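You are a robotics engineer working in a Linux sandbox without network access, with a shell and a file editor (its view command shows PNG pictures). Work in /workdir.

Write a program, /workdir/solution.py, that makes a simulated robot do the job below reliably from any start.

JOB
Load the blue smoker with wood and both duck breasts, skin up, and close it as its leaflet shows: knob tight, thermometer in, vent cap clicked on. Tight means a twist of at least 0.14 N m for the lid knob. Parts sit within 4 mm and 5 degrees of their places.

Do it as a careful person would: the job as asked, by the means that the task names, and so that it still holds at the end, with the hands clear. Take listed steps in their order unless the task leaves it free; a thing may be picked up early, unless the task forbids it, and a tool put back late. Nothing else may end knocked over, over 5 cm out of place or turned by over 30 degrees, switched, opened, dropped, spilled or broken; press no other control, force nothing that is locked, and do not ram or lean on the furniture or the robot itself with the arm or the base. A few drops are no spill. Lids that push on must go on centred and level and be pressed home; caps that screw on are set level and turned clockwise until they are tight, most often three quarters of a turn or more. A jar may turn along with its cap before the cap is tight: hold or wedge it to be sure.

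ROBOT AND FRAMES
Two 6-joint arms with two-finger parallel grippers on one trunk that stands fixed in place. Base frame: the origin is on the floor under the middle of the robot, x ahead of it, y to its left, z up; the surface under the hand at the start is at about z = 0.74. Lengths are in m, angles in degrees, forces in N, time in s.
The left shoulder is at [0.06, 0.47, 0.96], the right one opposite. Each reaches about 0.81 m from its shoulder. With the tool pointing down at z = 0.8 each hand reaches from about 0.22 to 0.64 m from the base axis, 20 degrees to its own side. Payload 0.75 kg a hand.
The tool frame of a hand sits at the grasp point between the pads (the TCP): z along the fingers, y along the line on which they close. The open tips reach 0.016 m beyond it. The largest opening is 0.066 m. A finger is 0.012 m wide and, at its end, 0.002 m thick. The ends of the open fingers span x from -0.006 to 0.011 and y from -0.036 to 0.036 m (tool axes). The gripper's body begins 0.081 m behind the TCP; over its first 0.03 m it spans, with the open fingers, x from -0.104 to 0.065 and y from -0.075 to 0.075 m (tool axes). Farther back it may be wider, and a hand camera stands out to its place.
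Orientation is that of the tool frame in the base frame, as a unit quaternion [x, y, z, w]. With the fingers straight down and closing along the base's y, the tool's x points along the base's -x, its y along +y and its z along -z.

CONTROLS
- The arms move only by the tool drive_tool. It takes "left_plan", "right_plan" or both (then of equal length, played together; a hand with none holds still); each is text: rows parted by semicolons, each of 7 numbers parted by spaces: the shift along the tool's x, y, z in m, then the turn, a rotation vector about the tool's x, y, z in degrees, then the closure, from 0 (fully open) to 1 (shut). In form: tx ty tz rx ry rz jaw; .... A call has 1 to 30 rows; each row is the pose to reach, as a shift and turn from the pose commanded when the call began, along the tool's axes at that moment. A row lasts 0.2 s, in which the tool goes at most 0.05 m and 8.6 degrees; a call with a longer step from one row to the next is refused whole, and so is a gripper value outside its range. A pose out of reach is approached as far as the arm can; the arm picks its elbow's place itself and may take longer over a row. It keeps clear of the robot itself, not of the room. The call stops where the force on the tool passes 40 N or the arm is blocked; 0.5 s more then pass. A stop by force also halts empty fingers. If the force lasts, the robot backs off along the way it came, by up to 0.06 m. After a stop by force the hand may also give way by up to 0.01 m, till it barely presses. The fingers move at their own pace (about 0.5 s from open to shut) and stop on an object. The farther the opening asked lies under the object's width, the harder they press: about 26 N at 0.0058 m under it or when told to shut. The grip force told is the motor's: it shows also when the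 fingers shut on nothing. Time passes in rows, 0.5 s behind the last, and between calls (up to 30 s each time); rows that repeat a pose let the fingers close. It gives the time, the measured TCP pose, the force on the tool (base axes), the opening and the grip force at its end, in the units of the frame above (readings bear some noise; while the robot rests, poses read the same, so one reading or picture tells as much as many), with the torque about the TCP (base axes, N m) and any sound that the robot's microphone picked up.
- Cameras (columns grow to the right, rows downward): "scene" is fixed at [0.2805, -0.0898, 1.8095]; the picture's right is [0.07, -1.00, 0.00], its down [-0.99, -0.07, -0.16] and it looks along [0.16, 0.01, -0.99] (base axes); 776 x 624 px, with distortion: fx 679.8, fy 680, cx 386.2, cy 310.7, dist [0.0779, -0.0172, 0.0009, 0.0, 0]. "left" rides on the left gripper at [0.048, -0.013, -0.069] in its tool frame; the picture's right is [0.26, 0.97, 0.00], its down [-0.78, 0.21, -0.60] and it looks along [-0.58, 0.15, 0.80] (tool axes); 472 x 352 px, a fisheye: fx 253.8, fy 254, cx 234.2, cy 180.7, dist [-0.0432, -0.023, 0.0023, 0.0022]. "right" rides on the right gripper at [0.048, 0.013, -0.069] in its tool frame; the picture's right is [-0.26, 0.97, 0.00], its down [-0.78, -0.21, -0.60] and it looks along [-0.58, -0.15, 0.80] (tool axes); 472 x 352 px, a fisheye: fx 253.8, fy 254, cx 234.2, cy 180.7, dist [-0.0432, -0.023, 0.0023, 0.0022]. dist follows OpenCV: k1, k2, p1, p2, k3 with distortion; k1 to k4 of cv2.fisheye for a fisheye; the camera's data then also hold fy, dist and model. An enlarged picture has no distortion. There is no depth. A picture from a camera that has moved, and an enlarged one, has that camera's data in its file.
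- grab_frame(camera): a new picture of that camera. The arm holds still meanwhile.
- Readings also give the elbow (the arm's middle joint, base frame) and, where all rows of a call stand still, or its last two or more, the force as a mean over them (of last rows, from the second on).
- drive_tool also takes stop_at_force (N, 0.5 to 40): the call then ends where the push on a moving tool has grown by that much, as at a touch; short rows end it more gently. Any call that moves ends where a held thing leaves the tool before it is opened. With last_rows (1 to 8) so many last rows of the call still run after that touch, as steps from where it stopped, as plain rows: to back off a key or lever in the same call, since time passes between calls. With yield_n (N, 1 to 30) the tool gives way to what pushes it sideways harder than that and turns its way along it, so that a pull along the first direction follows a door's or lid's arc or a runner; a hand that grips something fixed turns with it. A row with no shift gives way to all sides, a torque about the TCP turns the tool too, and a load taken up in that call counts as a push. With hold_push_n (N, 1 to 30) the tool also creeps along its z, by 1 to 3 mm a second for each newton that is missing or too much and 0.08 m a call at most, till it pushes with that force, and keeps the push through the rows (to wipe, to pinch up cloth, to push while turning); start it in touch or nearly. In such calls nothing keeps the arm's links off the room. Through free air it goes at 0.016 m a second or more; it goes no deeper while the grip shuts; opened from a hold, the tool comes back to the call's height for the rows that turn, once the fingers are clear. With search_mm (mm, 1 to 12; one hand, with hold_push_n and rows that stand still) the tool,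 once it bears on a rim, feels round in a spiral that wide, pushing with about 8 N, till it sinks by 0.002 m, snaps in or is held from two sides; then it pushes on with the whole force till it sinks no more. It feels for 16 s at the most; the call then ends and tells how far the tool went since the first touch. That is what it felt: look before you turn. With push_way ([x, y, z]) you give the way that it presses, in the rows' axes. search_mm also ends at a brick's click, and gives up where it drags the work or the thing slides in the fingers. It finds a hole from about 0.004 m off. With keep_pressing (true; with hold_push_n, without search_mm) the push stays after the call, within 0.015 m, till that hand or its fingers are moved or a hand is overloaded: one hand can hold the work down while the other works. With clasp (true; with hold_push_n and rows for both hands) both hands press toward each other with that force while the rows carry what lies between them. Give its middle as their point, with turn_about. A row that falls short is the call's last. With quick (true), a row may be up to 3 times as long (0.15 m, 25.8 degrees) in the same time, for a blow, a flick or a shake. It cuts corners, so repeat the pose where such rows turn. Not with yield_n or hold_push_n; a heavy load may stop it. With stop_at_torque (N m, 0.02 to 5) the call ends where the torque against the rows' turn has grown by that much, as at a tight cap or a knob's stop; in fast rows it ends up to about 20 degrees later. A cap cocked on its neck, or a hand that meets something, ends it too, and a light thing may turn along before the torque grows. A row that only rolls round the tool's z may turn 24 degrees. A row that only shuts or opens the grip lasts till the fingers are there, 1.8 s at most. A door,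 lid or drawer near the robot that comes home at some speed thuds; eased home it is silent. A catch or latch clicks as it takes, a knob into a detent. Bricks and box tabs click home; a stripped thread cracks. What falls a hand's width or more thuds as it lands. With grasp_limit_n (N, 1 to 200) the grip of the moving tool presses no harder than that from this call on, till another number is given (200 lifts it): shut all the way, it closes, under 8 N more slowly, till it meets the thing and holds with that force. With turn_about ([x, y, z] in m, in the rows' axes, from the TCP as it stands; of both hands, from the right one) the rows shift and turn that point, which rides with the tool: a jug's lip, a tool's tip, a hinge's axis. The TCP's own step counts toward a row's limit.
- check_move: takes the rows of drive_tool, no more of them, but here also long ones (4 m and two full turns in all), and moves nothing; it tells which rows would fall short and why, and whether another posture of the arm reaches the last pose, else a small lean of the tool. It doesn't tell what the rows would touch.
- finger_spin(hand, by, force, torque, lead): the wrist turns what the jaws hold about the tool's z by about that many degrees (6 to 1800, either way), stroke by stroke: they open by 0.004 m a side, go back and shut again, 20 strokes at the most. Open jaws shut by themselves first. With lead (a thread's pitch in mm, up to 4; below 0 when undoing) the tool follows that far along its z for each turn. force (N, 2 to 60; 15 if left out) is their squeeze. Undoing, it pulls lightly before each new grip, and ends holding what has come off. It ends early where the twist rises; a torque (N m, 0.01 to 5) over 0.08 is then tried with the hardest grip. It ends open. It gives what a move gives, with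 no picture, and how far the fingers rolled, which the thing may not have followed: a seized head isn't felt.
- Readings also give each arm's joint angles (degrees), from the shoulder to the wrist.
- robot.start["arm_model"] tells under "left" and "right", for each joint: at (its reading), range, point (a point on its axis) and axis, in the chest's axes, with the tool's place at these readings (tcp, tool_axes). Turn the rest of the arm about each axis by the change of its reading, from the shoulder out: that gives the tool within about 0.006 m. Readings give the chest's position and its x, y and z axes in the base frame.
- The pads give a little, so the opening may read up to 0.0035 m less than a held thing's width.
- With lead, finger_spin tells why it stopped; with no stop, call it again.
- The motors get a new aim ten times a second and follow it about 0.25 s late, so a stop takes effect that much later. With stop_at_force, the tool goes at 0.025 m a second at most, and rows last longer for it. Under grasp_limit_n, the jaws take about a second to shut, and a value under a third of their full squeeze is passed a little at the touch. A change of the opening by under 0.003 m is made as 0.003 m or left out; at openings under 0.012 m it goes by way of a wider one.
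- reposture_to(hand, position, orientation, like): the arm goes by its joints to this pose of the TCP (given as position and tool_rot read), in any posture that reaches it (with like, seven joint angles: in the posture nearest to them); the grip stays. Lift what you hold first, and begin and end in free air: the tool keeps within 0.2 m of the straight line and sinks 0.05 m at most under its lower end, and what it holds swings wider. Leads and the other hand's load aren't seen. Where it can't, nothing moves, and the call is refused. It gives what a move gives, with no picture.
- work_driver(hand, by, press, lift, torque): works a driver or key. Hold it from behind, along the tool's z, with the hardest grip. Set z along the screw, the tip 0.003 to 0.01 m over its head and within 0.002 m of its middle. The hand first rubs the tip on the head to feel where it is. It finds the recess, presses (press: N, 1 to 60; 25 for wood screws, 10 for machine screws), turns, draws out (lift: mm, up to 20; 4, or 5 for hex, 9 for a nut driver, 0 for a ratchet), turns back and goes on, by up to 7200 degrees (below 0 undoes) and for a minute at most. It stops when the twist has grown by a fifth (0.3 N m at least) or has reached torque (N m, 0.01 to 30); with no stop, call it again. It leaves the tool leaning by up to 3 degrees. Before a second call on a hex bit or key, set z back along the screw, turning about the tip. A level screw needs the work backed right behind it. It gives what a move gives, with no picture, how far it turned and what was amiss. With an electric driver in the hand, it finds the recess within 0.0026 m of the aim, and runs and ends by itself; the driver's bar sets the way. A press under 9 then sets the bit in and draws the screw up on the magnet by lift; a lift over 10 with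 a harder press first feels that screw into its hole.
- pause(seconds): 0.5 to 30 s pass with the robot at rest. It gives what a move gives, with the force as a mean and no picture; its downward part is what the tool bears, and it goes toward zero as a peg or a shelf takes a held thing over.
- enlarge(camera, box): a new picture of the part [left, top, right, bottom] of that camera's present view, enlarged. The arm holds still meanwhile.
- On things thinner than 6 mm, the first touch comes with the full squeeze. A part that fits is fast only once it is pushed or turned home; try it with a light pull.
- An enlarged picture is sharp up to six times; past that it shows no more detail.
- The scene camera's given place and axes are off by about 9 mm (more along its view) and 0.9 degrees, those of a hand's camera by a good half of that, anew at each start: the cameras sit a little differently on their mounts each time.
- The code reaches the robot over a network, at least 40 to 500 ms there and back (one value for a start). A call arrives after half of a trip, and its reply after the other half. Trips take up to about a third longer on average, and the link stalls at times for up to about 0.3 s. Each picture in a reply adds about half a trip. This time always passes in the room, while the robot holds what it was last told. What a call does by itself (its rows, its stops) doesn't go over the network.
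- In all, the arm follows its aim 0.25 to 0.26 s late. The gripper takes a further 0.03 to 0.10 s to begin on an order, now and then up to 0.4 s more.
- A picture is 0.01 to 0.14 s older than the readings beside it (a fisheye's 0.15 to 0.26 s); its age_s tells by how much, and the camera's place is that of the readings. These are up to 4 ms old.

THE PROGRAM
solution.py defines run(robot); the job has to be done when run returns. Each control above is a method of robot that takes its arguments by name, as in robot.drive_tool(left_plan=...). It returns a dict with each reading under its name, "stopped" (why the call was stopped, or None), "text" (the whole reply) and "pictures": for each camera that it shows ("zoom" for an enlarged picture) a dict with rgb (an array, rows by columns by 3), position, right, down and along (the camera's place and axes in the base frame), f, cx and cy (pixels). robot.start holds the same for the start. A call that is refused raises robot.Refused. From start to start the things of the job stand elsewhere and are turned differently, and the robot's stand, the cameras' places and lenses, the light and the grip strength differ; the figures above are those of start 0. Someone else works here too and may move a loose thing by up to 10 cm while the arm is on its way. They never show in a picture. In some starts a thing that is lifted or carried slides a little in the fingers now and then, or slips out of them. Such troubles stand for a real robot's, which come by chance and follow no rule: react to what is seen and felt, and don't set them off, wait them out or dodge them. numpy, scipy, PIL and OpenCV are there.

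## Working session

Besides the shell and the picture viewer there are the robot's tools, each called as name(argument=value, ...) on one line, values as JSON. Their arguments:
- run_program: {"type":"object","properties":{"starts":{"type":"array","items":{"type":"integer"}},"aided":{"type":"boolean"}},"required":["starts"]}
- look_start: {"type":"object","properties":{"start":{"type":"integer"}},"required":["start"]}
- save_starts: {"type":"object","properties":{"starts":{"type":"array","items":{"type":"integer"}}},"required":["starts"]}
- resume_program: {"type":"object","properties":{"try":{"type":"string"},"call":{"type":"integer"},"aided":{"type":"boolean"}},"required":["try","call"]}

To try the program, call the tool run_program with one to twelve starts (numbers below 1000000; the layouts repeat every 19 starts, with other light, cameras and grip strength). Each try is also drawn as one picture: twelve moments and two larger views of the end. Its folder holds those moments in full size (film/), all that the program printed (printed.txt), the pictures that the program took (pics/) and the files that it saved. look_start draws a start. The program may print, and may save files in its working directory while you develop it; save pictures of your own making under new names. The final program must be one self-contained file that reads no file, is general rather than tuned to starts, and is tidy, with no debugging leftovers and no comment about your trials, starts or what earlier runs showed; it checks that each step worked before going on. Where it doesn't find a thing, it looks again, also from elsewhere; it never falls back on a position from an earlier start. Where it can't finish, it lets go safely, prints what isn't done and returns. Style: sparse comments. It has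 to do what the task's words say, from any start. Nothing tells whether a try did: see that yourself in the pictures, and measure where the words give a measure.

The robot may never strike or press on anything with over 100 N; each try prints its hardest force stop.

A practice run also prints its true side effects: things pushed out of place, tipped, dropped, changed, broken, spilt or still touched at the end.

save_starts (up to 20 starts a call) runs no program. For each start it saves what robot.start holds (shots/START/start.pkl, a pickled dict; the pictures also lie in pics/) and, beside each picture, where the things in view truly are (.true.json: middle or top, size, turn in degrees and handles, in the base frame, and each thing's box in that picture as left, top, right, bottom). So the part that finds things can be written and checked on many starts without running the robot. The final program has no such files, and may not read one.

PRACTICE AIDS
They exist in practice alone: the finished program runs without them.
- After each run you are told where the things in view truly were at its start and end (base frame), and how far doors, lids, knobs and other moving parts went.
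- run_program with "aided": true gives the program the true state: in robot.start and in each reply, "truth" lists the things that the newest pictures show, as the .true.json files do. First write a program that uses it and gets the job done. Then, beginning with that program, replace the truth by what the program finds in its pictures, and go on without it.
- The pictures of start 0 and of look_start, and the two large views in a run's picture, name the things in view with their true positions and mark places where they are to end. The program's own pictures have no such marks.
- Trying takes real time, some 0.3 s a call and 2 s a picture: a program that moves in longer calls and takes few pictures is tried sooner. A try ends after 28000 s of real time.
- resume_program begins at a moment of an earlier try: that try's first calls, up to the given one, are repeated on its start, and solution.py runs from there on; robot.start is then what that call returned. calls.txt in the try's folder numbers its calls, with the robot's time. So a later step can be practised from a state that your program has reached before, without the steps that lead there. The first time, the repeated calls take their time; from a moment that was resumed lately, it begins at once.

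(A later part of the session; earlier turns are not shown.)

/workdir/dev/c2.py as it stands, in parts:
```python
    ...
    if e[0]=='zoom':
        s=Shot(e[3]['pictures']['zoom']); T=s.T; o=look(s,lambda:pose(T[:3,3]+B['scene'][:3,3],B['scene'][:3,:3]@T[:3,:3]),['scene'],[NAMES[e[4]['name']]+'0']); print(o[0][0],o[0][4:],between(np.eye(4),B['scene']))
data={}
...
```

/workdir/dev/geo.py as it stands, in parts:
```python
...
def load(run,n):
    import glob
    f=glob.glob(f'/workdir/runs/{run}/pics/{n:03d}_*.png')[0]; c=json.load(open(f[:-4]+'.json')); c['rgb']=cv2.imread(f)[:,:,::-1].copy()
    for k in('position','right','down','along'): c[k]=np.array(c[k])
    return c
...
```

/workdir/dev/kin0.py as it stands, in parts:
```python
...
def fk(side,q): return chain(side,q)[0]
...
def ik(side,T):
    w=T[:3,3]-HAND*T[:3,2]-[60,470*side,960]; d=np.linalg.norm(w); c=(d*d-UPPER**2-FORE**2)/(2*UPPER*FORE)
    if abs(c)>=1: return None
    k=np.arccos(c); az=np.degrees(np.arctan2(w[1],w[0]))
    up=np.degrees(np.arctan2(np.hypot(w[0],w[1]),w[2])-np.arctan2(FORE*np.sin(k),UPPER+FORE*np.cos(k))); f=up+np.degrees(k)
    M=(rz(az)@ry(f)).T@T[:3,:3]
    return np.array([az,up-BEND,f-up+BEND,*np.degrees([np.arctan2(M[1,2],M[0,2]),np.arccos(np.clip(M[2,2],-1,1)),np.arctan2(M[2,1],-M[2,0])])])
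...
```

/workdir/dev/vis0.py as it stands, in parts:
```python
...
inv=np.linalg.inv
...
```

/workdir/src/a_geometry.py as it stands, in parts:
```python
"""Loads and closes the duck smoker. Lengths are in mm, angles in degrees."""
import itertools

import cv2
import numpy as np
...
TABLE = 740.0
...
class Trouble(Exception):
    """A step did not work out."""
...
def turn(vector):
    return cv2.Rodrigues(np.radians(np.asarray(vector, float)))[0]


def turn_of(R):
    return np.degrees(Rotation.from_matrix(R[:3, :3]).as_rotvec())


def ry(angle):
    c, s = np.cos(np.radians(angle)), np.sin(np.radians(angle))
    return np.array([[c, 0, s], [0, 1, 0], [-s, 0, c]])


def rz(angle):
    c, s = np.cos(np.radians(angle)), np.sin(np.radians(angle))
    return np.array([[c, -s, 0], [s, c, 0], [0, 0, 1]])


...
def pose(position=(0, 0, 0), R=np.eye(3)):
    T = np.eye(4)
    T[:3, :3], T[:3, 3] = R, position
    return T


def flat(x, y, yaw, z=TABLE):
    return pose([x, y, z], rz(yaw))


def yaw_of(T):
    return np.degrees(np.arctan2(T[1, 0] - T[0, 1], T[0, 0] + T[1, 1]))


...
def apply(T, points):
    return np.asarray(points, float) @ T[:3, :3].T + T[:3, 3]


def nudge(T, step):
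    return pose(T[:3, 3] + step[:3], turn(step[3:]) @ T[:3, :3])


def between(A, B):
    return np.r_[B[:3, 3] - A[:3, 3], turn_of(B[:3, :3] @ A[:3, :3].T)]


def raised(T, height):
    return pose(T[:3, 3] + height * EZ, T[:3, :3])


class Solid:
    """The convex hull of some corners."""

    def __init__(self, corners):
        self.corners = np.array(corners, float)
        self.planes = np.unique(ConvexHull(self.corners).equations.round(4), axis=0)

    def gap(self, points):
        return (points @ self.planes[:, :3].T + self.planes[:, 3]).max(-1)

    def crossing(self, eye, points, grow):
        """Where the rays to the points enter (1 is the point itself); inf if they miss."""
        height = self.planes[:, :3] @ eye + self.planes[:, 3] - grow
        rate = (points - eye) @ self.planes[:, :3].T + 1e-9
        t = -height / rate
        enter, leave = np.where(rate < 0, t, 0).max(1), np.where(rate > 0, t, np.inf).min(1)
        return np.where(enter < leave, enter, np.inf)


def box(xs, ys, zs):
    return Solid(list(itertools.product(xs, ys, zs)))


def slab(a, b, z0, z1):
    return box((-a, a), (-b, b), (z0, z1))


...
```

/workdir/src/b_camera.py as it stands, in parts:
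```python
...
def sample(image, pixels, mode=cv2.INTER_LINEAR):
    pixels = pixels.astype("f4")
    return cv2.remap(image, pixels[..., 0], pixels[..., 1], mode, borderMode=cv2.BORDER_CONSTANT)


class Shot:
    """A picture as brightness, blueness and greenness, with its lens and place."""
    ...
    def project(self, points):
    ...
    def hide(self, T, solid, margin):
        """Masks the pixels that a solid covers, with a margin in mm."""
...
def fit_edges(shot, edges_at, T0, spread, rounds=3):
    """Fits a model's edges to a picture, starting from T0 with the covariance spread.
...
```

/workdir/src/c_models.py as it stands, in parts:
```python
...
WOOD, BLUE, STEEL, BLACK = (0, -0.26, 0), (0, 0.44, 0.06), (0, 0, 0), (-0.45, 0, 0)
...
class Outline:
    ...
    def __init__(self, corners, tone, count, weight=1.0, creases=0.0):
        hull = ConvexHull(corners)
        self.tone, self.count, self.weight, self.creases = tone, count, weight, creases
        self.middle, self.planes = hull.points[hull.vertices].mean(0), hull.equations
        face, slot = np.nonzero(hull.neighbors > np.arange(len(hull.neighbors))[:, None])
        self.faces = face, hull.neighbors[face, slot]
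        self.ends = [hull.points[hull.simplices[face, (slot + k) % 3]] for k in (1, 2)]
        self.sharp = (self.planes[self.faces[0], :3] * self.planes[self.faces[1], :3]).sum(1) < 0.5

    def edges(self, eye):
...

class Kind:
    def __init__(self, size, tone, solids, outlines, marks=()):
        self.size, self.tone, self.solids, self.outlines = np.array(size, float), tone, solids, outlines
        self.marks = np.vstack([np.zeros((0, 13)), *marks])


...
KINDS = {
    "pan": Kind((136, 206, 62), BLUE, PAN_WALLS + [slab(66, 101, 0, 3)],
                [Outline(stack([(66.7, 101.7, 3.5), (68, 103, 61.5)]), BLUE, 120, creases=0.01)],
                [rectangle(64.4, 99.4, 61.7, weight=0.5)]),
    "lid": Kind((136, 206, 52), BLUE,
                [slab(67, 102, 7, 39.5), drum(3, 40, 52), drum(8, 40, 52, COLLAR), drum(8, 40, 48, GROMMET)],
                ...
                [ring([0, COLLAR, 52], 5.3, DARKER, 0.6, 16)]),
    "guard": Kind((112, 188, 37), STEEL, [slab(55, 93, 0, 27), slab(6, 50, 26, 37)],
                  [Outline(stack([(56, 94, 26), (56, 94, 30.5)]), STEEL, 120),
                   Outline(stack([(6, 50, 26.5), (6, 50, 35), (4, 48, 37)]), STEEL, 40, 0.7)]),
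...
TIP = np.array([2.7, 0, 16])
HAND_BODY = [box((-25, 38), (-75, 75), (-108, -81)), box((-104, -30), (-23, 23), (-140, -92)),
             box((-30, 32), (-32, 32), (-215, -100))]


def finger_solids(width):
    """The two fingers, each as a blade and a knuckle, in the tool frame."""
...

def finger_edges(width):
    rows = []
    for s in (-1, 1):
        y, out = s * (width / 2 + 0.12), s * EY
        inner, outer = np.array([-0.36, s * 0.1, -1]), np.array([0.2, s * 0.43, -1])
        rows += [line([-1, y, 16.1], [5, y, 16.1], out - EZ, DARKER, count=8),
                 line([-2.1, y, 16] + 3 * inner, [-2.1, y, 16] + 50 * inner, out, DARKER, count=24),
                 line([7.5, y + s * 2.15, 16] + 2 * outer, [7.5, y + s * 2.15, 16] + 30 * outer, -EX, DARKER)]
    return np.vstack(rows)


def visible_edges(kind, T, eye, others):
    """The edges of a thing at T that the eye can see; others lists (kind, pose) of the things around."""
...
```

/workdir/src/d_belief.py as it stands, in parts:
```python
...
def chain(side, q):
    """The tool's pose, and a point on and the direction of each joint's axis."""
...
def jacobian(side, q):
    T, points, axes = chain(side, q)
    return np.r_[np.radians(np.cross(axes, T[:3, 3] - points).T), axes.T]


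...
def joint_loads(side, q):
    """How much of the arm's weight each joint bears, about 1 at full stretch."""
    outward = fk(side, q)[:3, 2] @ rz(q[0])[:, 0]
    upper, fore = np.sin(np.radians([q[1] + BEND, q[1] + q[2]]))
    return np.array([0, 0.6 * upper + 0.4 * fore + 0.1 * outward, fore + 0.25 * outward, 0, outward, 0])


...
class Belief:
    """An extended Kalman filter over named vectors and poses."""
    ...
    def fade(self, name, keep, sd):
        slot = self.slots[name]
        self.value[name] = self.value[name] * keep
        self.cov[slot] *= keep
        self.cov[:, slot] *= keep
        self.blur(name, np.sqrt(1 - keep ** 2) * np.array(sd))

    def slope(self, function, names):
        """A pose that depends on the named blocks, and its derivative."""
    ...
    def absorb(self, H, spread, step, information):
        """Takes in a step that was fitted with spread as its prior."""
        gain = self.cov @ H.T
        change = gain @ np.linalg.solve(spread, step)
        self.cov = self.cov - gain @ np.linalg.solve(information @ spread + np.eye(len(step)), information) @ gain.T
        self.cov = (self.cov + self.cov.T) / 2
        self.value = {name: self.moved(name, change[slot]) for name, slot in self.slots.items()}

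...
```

View /workdir/start0/pics/000_scene.png

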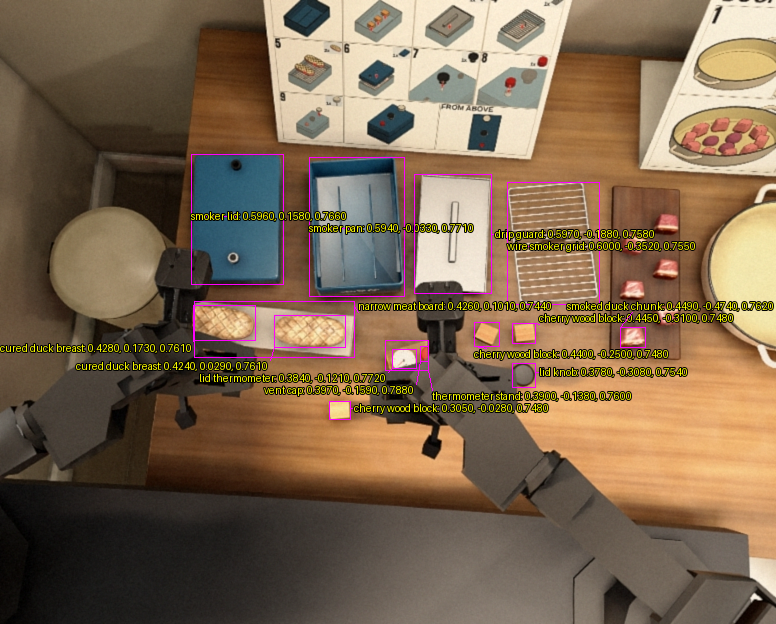

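```bash
cd /workdir; python3 - <<'E'
import re
p='src/a_geometry.py'; s=open(p).read()
s=s.replace("import itertools\n","import itertools\nfrom functools import lru_cache\n")
s=s.replace('''def ry(angle):''','''def rx(angle):
    c, s = np.cos(np.radians(angle)), np.sin(np.radians(angle))
    return np.array([[1, 0, 0], [0, c, -s], [0, s, c]])


def ry(angle):''')
s=s.replace('''class Solid:''','''def at_height(T, z):
    return raised(T, z - T[2, 3])


def creases_of(hull):
    """The ends of a hull's edges, the faces on their two sides and the cosine between these."""
    face, slot = np.nonzero(hull.neighbors > np.arange(len(hull.neighbors))[:, None])
    faces = face, hull.neighbors[face, slot]
    ends = [hull.points[hull.simplices[face, (slot + k) % 3]] for k in (1, 2)]
    return ends, faces, (hull.equations[faces[0], :3] * hull.equations[faces[1], :3]).sum(1)


class Solid:''')
s=s.replace('''        self.planes = np.unique(ConvexHull(self.corners).equations.round(4), axis=0)
''','''        self.hull = ConvexHull(self.corners)
        self.planes = np.unique(self.hull.equations.round(4), axis=0)

    def wire(self):
        ends, _, cosine = creases_of(self.hull)
        return np.vstack([np.linspace(a, b, int(norm(b - a) / 6) + 2) for a, b, c in zip(*ends, cosine) if c < 0.999])
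''')
s=s.replace('''def box(xs, ys, zs):''','''class Body:
    """A rigid shape made of solids."""

    def __init__(self, solids):
        self.solids = solids
        self.wire = np.unique(np.vstack([solid.wire() for solid in solids]).round(1), axis=0)
        self.low, self.high = self.wire.min(0), self.wire.max(0)

    def gap_to(self, points, far):
        points = points[((points > self.low - far) & (points < self.high + far)).all(1)]
        return min([far] + [solid.gap(points).min() for solid in self.solids if len(points)])

    def gap(self, T, other, U, far=30):
        """About the distance between this body at T and another at U, up to far."""
        into = inv(U) @ T
        return min(other.gap_to(apply(into, self.wire), far), self.gap_to(apply(inv(into), other.wire), far))


def box(xs, ys, zs):''')
open(p,'w').write(s)
p='src/c_models.py'; s=open(p).read()
s=s.replace('''        face, slot = np.nonzero(hull.neighbors > np.arange(len(hull.neighbors))[:, None])
        self.faces = face, hull.neighbors[face, slot]
        self.ends = [hull.points[hull.simplices[face, (slot + k) % 3]] for k in (1, 2)]
        self.sharp = (self.planes[self.faces[0], :3] * self.planes[self.faces[1], :3]).sum(1) < 0.5
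''','''        self.ends, self.faces, cosine = creases_of(hull)
        self.sharp = cosine < 0.5
''')
s=s.replace('''class Kind:
    def __init__(self, size, tone, solids, outlines, marks=()):
        self.size, self.tone, self.solids, self.outlines = np.array(size, float), tone, solids, outlines
''','''class Kind(Body):
    def __init__(self, size, tone, solids, outlines, marks=()):
        super().__init__(solids)
        self.size, self.tone, self.outlines = np.array(size, float), tone, outlines
''')
s=s.replace('''PAN_WALLS = [box((s * 65, s * 68), (-103, 103), (0, 62)) for s in (-1, 1)] + \\
            [box((-68, 68), (s * 100, s * 103), (0, 62)) for s in (-1, 1)]''','''PAN_WALLS = [part for s in (-1, 1) for part in (box((s * 65, s * 68), (-103, 103), (0, 62)),
                                                box((-68, 68), (s * 100, s * 103), (0, 62)),
                                                box((s * 60, s * 65), (-81, 81), (42, 46.5)))]''')
s=s.replace('''[slab(55, 93, 0, 27), slab(6, 50, 26, 37)],''','''[slab(55, 93, 0, 26.5), slab(6, 50, 26, 37), box((-56, 56), (91, 94), (26, 30.5)),
                   box((-56, 56), (-94, -91), (26, 30.5))],''').replace('''"guard": Kind((112, 188, 37), STEEL, [slab''','''"guard": Kind((112, 188, 37), STEEL,
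                  [slab''')
s=s.replace('''             box((-30, 32), (-32, 32), (-215, -100))]
''','''             box((-30, 32), (-32, 32), (-215, -100)), box((38, 68), (-27, 27), (-92, -65))]
PLATFORM = Body([box((100, 182), (-560, 560), (TABLE, 835))])
''')
s=s.replace('''def finger_edges(width):''','''@lru_cache(None)
def hand_body(width):
    return Body(finger_solids(width) + HAND_BODY)


def finger_edges(width):''')
open(p,'w').write(s)
E
cat > src/e_arm.py <<'E'


# ---------------------------------------------------------------- arm control

# Reading minus command of each joint once it has moved up, or down, its range.
LAG = np.array([[-0.14, 0.12], [0.41, 3.35], [-0.1, 0.8], [-0.15, 0.15], [-0.22, 0.34], [-0.33, 0.28]])
LIMITS = np.array([[-165, -95, 24, -165, 8, -172], [165, 65, 172, 165, 123, 172]])
DRIFT = [1, 1, 1, 0.25, 0.25, 0.25]
OPEN = 66


class Stopped(Trouble):
    """A move ended early."""


class Arm:
    """One arm, with its friction and with the errors of its readings as parts of the belief."""

    def __init__(self, robot, belief, name):
        self.robot, self.belief, self.name = robot, belief, name
        self.side = side = 1 if name == "left" else -1
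        self.signs = np.array([-side, 1, 1, -side, 1, -side])
        self.blocks = [(name, part) for part in ("zero", "flex", "tool", "drift")]
        belief.put(self.blocks[0], np.zeros(6), [1.2, 1.5, 1.5, 3, 2.5, 2.5])
        belief.put(self.blocks[1], np.zeros(6), [0.8] * 6)
        belief.put(self.blocks[2], np.eye(4), [2, 2, 3, 0.4, 0.4, 0.4])
        belief.put(self.blocks[3], np.zeros(6), DRIFT)
        self.mount = name, "mount"
        axes = np.c_[[0.256 * side, 0.9667, 0], [-0.7756, 0.2054 * side, -0.5969], [-0.577, 0.1528 * side, 0.8023]]
        belief.put(self.mount, pose([47.8, -12.6 * side, -70], turn(turn_of(axes))), [4, 4, 4, 0.35, 0.35, 0.35])
        self.q, self.held, self.jaw, self.parked, self.synced = None, None, 0.0, False, False
        self.way, self.extra = np.zeros(6, int), np.zeros((6, 2))
        self.read(robot.start)
        self.aim = self.q - self.lag(self.q)

    def read(self, reply):
        name = self.name
        T = pose(np.array(reply[name + "_position"]) * 1000, Rotation.from_quat(reply[name + "_tool_rot"]).as_matrix())
        q = np.delete(reply[name + "_joint angles"], 2) * self.signs
        J = jacobian(self.side, q)
        q = q + np.linalg.solve(J.T @ J + 1.3 * np.eye(6), J.T @ between(fk(self.side, q), T))
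        if self.q is not None:
            self.belief.fade(self.blocks[3], np.exp(-norm((q - self.q) * [1, 1, 1, 0.6, 0.6, 0.4]) / 40), DRIFT)
        self.q, self.reply, self.width = q, reply, reply[name + "_gripper_width"] * 1000

    def place(self, q=None):
        """Where the tool truly is at these readings."""
        zero, flex, tool, drift = (self.belief[block] for block in self.blocks)
        q = self.q if q is None else q
        return nudge(fk(self.side, q + zero + flex * joint_loads(self.side, q)) @ tool, drift)

    def camera(self):
        return self.place() @ self.belief[self.mount]

    def joints_for(self, T):
        zero, flex, tool, drift = (self.belief[block] for block in self.blocks)
        q = ik(self.side, nudge(T, -drift) @ inv(tool))
        if q is not None:
            q = q - zero - flex * joint_loads(self.side, q - zero)
            if ((q > LIMITS[0]) & (q < LIMITS[1])).all():
                return q
        return None

    def lag(self, q):
        scale = np.ones(6)
        scale[1:3] = np.maximum(0.2, joint_loads(self.side, q)[1:3])
        return LAG[range(6), self.way] * scale + self.extra[range(6), self.way]

    def path(self, A, B, step=25):
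        """Readings along a straight, eased move, turning whichever way the wrist allows."""
        yaw = yaw_of(B[:3, :3] @ A[:3, :3].T)
        rest, shift = turn_of(rz(-yaw) @ B[:3, :3] @ A[:3, :3].T), B[:3, 3] - A[:3, 3]
        for angle in (yaw, yaw - np.copysign(360, yaw)):
            count = int(1.5 * max(norm(shift), 3.5 * abs(angle), 3.5 * norm(rest)) / step) + 2
            t = np.linspace(0, 1, count + 1)
            path = [self.joints_for(pose(A[:3, 3] + s * shift, rz(s * angle) @ turn(s * rest) @ A[:3, :3]))
                    for s in t * t * (3 - 2 * t)]
            if all(q is not None for q in path) and abs(np.diff(path, axis=0)).max() < 25:
                return path[1:]
        return None

    def play(self, aims, **options):
        """Sends commanded joint angles as rows."""
        for first in range(0, len(aims), 30):
            origin, part = inv(fk(self.side, self.aim)), aims[first:first + 30]
            steps = [origin @ fk(self.side, q) for q in part]
            rows = "; ".join(" ".join(f"{v:.6f}" for v in (*D[:3, 3] / 1000, *turn_of(D), self.jaw)) for D in steps)
            self.read(self.robot.drive_tool(**{self.name + "_plan": rows}, **options))
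            self.aim, self.parked = part[-1], False
            trace("play", self.name, len(part), "dev", self.q - self.aim, "F", np.array(self.reply[self.name + "_contact_force"]), "w", round(self.width, 1), options, brief(self.reply))  # DEV
            if self.reply["stopped"] or "out of reach" in self.reply["text"]:
                self.lose_aim()
                raise Stopped(f"the {self.name} arm stopped: {self.reply['stopped'] or 'out of reach'}")

    def lose_aim(self):
        self.aim, self.synced = self.q - [0, 1.8, 0.3, 0, 0, 0], False

    def follow(self, path, learn=True, **options):
        """Moves the readings along a path, commanding each joint ahead by its friction."""
        last, aims, asked = self.q, [self.aim], np.zeros(6, bool)
        for k, q in enumerate(path):
            way = self.way
            moves = abs((path[min(2, len(path) - 1)] if k < 2 else q) - last) > 0.04
            self.way = np.where(moves, (path[min(2, len(path) - 1)] if k < 2 else q) < last, way)
            stages = [self.q, q] if k == 0 and (way != self.way).any() else [q]
            last, asked = np.where(moves & (k > 1), q, last), asked | moves
            for stage in stages:
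                aim = np.where(asked, stage - self.lag(stage), aims[-1])
                step = between(fk(self.side, aims[-1]), fk(self.side, aim))
                aims += list(np.linspace(aims[-1], aim, int(max(norm(step[:3]) / 45, norm(step[3:]) / 8)) + 2)[1:])
        self.play(aims[1:] + aims[-1:], **options)
        if learn:
            self.extra[range(6), self.way] += np.clip(self.q - path[-1], -1.5, 1.5) * asked
        trace("  miss", between(self.place(path[-1]), self.place()), "q", self.q - path[-1], "way", self.way)  # DEV

    def go(self, T, step=25, **options):
        path = self.path(self.place(), T, step)
        if path is None:
            raise Trouble(f"the {self.name} arm cannot reach {T[:3, 3].round()}")
        self.follow(path, **options)

    def settle(self, T, tolerance=0.5, point=TIP):
        """Brings a point of the tool onto its goal, sparing the shoulder and elbow, which stick."""
        weight, offset = np.array([1, 1, 0.4, 0.8, 0.8, 0.8]), pose(point)
        for _ in range(4):
            here = self.place()
            miss = between(here @ offset, T @ offset)
            if norm(miss[:2]) < tolerance and abs(miss[2]) < 1.2 + tolerance and norm(miss[3:]) < 1.2:
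                break
            J = jacobian(self.side, self.q)
            J[:3] += np.radians(np.cross(J[3:].T, here[:3, :3] @ point).T)
            J, cost = J * weight[:, None], np.array([0.5, 1.5, 1.5, 0.2, 0.2, 0.2])
            for _ in range(3):
                change = np.linalg.solve(J.T @ J + np.diag(cost ** 2), J.T @ (miss * weight))
                cost[abs(change) < [0.05, 0.15, 0.25, 0, 0, 0]] = 1e3
            self.follow([self.q + change])

    def jump(self, T):
        """Goes through free air by the joints, which also sets the command anew."""
        q = self.joints_for(T)
        if q is None:
            raise Trouble(f"the {self.name} arm cannot reach {T[:3, 3].round()}")
        self.way, self.extra = (q < self.q) * 1, np.zeros((6, 2))
        aim = q - self.lag(q)
        goal = fk(self.side, aim)
        self.read(self.robot.reposture_to(hand=self.name, position=list(goal[:3, 3] / 1000),
                                          orientation=list(Rotation.from_matrix(goal[:3, :3]).as_quat()),
                                          like=list(np.insert(aim * self.signs, 2, 0))))
        self.aim, self.parked, self.synced = aim, False, True
        trace("jump", self.name, T[:3, 3], "q", q, "miss", self.q - q, brief(self.reply))  # DEV
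        if self.reply["stopped"]:
            self.lose_aim()
            raise Stopped(f"the {self.name} arm stopped: {self.reply['stopped']}")

    def open(self, width=OPEN):
        self.jaw = 1 - min(width, OPEN) / OPEN
        self.play([self.aim] * 3, grasp_limit_n=200)

    def shut(self, force):
        self.jaw = 1.0
        self.play([self.aim] * 5, grasp_limit_n=force)
E
cat > src/f_world.py <<'E'


# ---------------------------------------------------------------- the things and how they are seen

class Thing:
    """A thing whose pose is kept relative to what bears it: the table, another thing or an arm."""

    def __init__(self, belief, name, sort):
        self.belief, self.name, self.sort, self.kind, self.parent = belief, name, sort, KINDS[sort], None

    @property
    def blocks(self):
        return [self.name] + (self.parent.blocks if self.parent else [])

    def place(self):
        return self.parent.place() @ self.belief[self.name] if self.parent else self.belief[self.name]

    def rides(self, other):
        return self is other or self.parent is other or (isinstance(self.parent, Thing) and self.parent.rides(other))

    def attach(self, parent, relative, sd):
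        self.parent = parent
        self.belief.put(self.name, relative, sd)

    def rest(self, parent, z, shift, spin):
        """Takes the thing to stand level at a height in its new parent's frame."""
        T = inv(parent.place()) @ self.place() if parent else self.place()
        self.attach(parent, flat(*T[:2, 3], yaw_of(T), z), [shift, shift, 0.3, 0.2, 0.2, spin])


class World:
    def __init__(self, robot):
        self.robot, self.belief, self.things = robot, Belief(), {}
        self.belief.put("scene", np.eye(4), [8, 8, 12, 0.7, 0.7, 0.7])
        self.arms = [Arm(robot, self.belief, name) for name in ("left", "right")]
        self.overview = Shot(robot.start["pictures"]["scene"])
        self.scene_mount = self.overview.T

    def scene_camera(self):
        error = self.belief["scene"]
        return pose(self.scene_mount[:3, 3] + error[:3, 3], error[:3, :3] @ self.scene_mount[:3, :3])

    def fit(self, shot, camera, blocks, subject, edges_at, size, slack=1.0, wanted=0.4):
        """Fits a subject's edges to a picture and takes the result in if enough of them match."""
        shot.T = start = camera()
        T, H = self.belief.slope(lambda: start @ inv(camera()) @ subject.place(), blocks + subject.blocks)
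        ray = np.r_[T[:3, 3] - start[:3, 3], 0, 0, 0] * 0.3 / size
        spread = H @ self.belief.cov @ H.T + slack ** 2 * (np.diag([0.25] * 3 + [20 / size] * 3) ** 2 + np.outer(ray, ray))
        rounds = 4 if np.trace(spread[:3, :3]) > 30 or np.trace(spread[3:, 3:]) > 12 else 2
        step, information, share, count = fit_edges(shot, edges_at, T, spread, rounds)
        good = share > wanted and count > 20
        trace("  fit", subject.name, "ok" if good else "BAD", round(share, 2), count, step, "sd", np.sqrt(np.diag(spread))) if count or subject.name == self.focus else 0  # DEV
        if good:
            self.belief.absorb(H, spread, step, information)
            shot.T = camera()
        return share if good else 0

    def fit_thing(self, shot, camera, blocks, thing, wanted=0.4):
        eye, here = camera()[:3, 3], thing.place()
        others = [(other.kind, other.place()) for other in self.things.values()
                  if other is not thing and norm(other.place()[:3, 3] - here[:3, 3]) < 330]
        return self.fit(shot, camera, blocks, thing, lambda T: visible_edges(thing.kind, T, eye, others),
                        thing.kind.size[:2].max(), 3 if thing.sort == "duck" else 1, wanted)

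    def align(self, shot, camera, blocks, things):
        """Fits several things as one, which finds a camera's pose from far off."""
        anchor, eye = things[0], camera()[:3, 3]
        others, parts = [(thing.kind, thing.place()) for thing in self.things.values()], []
        for thing in things:
            into = inv(anchor.place()) @ thing.place()
            rows = visible_edges(thing.kind, thing.place(), eye, [o for o in others if not np.allclose(o[1], thing.place())])
            parts.append(np.c_[apply(into, rows[:, :3]), rows[:, 3:6] @ into[:3, :3].T, rows[:, 6:9] @ into[:3, :3].T,
                               rows[:, 9:]][::2])
        return self.fit(shot, camera, blocks, anchor, lambda T: np.vstack(parts), 300, 6, 0.3)

    def in_view(self, shot, thing):
        pixels = shot.project(apply(thing.place(), thing.kind.wire[::5]))
        return (sample(shot.free, pixels[None], cv2.INTER_NEAREST) > 0).mean()

    def look(self, arm, *things):
        """Looks with a hand's camera at what it holds, at these things and at landmarks; returns the shares matched."""
        shot = Shot(self.robot.grab_frame(camera=arm.name)["pictures"][arm.name])
        blocks, shares = arm.blocks + [arm.mount], {}
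        trace("look", arm.name, "#%d" % mark(shot), "at", arm.place()[:3, 3], "q", arm.q); self.focus = things[0].name if things else None  # DEV
        if not arm.held:
            self.fit(shot, arm.camera, blocks, arm, lambda T: finger_edges(arm.width), 200, 0.5, 0.6)
        shot.T = arm.camera()
        for finger in finger_solids(arm.width):
            shot.hide(arm.place(), finger, 1.2)
        if arm.held:
            shares[arm.held] = self.fit_thing(shot, arm.camera, blocks, arm.held, 0.3)
            for solid in arm.held.kind.solids:
                shot.hide(arm.held.place(), solid, 2)
        marks = [thing for thing in self.things.values() if not thing.rides(arm) and self.in_view(shot, thing) > 0.3]
        marks.sort(key=lambda thing: norm(thing.place()[:3, 3] - shot.T[:3, 3]) / thing.kind.size[:2].max() ** 0.5)
        _, H = self.belief.slope(arm.camera, blocks)
        if marks and np.trace((H @ self.belief.cov @ H.T)[3:, 3:]) > 3:
            self.align(shot, arm.camera, blocks, marks)
        for thing in [thing for thing in marks if thing not in things and thing.sort != "duck"][:3]:
            self.fit_thing(shot, arm.camera, blocks, thing, 0.55)
        for thing in things:
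            shares[thing] = self.fit_thing(shot, arm.camera, blocks, thing)
        keep(shot)  # DEV
        self.shot = shot
        return shares

    def hide_arms(self, shot):
        for arm in self.arms:
            _, points, _ = chain(arm.side, arm.q)
            for solid in hand_body(round(arm.width)).solids:
                shot.hide(arm.place(), solid, 10)
            for a, b in ((points[1], points[2]), (points[2], points[3])):
                shot.hide(np.eye(4), Solid(np.vstack([end + slab(40, 40, -40, 40).corners for end in (a, b)])), 10)

    def zoom(self, points, margin):
        """An enlarged scene picture around some points."""
        self.overview.T = self.scene_camera()
        pixels = self.overview.project(points)
        low, high = pixels.min(0) - margin * 0.65, pixels.max(0) + margin * 0.65
        grow = np.maximum(0, 110 - (high - low)) / 2
        low, high = np.clip([low - grow, high + grow], 0, self.overview.size)
        if (high - low).min() < 20:
            return None
        shot = Shot(self.robot.enlarge(camera="scene", box=[int(v) for v in (*low, *high)])["pictures"]["zoom"])
        shot.T = self.scene_camera()
        self.hide_arms(shot)
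        trace("zoom", "#%d" % mark(shot)); self.focus = None  # DEV
        return shot

    def look_from_above(self, *things):
        shot = self.zoom(np.vstack([apply(thing.place(), thing.kind.wire) for thing in things]), 25)
        shares = {thing: self.fit_thing(shot, self.scene_camera, ["scene"], thing) if shot else 0 for thing in things}
        keep(shot)  # DEV
        return shares

    def layout(self, *without):
        """The bodies around, with their poses, but for some things and what they bear."""
        return [(PLATFORM, np.eye(4))] + [(thing.kind, thing.place()) for thing in self.things.values()
                                          if not any(thing.rides(other) for other in without)]


def clearance(body, T, layout, far=30):
    return min([far] + [body.gap(T, other, U, far) for other, U in layout
                        if other is PLATFORM or norm((U - T)[:2, 3]) < 330])
E
python3 - <<'E'
import pickle
log=pickle.load(open('/workdir/runs/012_start16/log.pkl','rb'))
for e in log:
    if e[0]=='go':
        print(e[3]['text']); print([k for k in e[3]]); break
for e in log:
    if e[0]=='go' and e[3]['stopped']:
        print(e[3]['text']); break
E
```

```text
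clock: 11.4
left_position: [0.5055, 0.1686, 0.856]
left_tool_rot: [0.737, -0.676, 0.0, -0.001]
left_contact_force: [-15.8, 12.0, -0.8]
left_torque: [-0.31, -0.3, 0.03]
left_gripper_width: 0.0461
left_grip_force: 0.0
left_joint angles: [34.1, 43.3, 0.0, 62.4, -0.1, 74.2, 129.1]
left_elbow: [0.2661, 0.3301, 1.137]
right_position: [0.0507, -0.1994, 1.023]
right_tool_rot: [-0.705, 0.709, -0.009, -0.009]
right_contact_force: [-0.1, 8.1, 0.5]
right_torque: [-0.28, -0.02, -0.05]
right_gripper_width: 0.066
right_grip_force: 0.1
right_joint angles: [91.9, -15.2, 0.0, 113.3, 0.0, 83.4, 2.2]
right_elbow: [0.0611, -0.4911, 1.265]
left joints allow a turn about the tool's z of: [300.0, -40.0]
chest position: [0.0001, 0.0, 0.9598]
chest axes: [[1.0, 0.0, 0.0], [0.0, 1.0, 0.0], [0.0, 0.0, 1.0]]
['stopped', 'text', 'clock', 'left_position', 'left_tool_rot', 'left_contact_force', 'left_torque', 'left_gripper_width', 'left_grip_force', 'left_joint angles', 'left_elbow', 'right_position', 'right_tool_rot', 'right_contact_force', 'right_torque', 'right_gripper_width', 'right_grip_force', 'right_joint angles', 'right_elbow', "left joints allow a turn about the tool's z of", 'chest position', 'chest axes', 'truth', 'pictures']
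clock: 59.5
left_position: [0.5277, 0.1374, 0.8699]
left_tool_rot: [0.745, -0.665, 0.061, 0.001]
left_contact_force: [-0.8, 0.7, -10.6]
left_torque: [-0.16, 1.04, -0.08]
left_gripper_width: 0.0043
left_grip_force: 32.8
left_joint angles: [35.1, 45.5, 0.0, 56.0, 1.0, 71.5, 131.2]
left_elbow: [0.2689, 0.3227, 1.1282]
right_position: [0.0504, -0.2003, 1.0248]
right_tool_rot: [-0.706, 0.708, -0.006, -0.006]
right_contact_force: [1.1, -3.0, -2.5]
right_torque: [0.17, 0.11, 0.04]
right_gripper_width: 0.066
right_grip_force: 0.0
right_joint angles: [92.0, -15.7, 0.0, 113.5, 0.0, 83.3, 2.1]
right_elbow: [0.0609, -0.4939, 1.2648]
left joints allow a turn about the tool's z of: [300.0, -40.0]
chest position: [0.0004, 0.0001, 0.9598]
chest axes: [[1.0, 0.0, -0.0003], [0.0, 1.0, -0.0001], [0.0003, 0.0001, 1.0]]
stops so far: 1, the hardest at 40 N
stopped in row 7 (left hand): the force on the tool passed its limit at 40 N (the readings are from after the stop); the commanded pose is now the measured one
```

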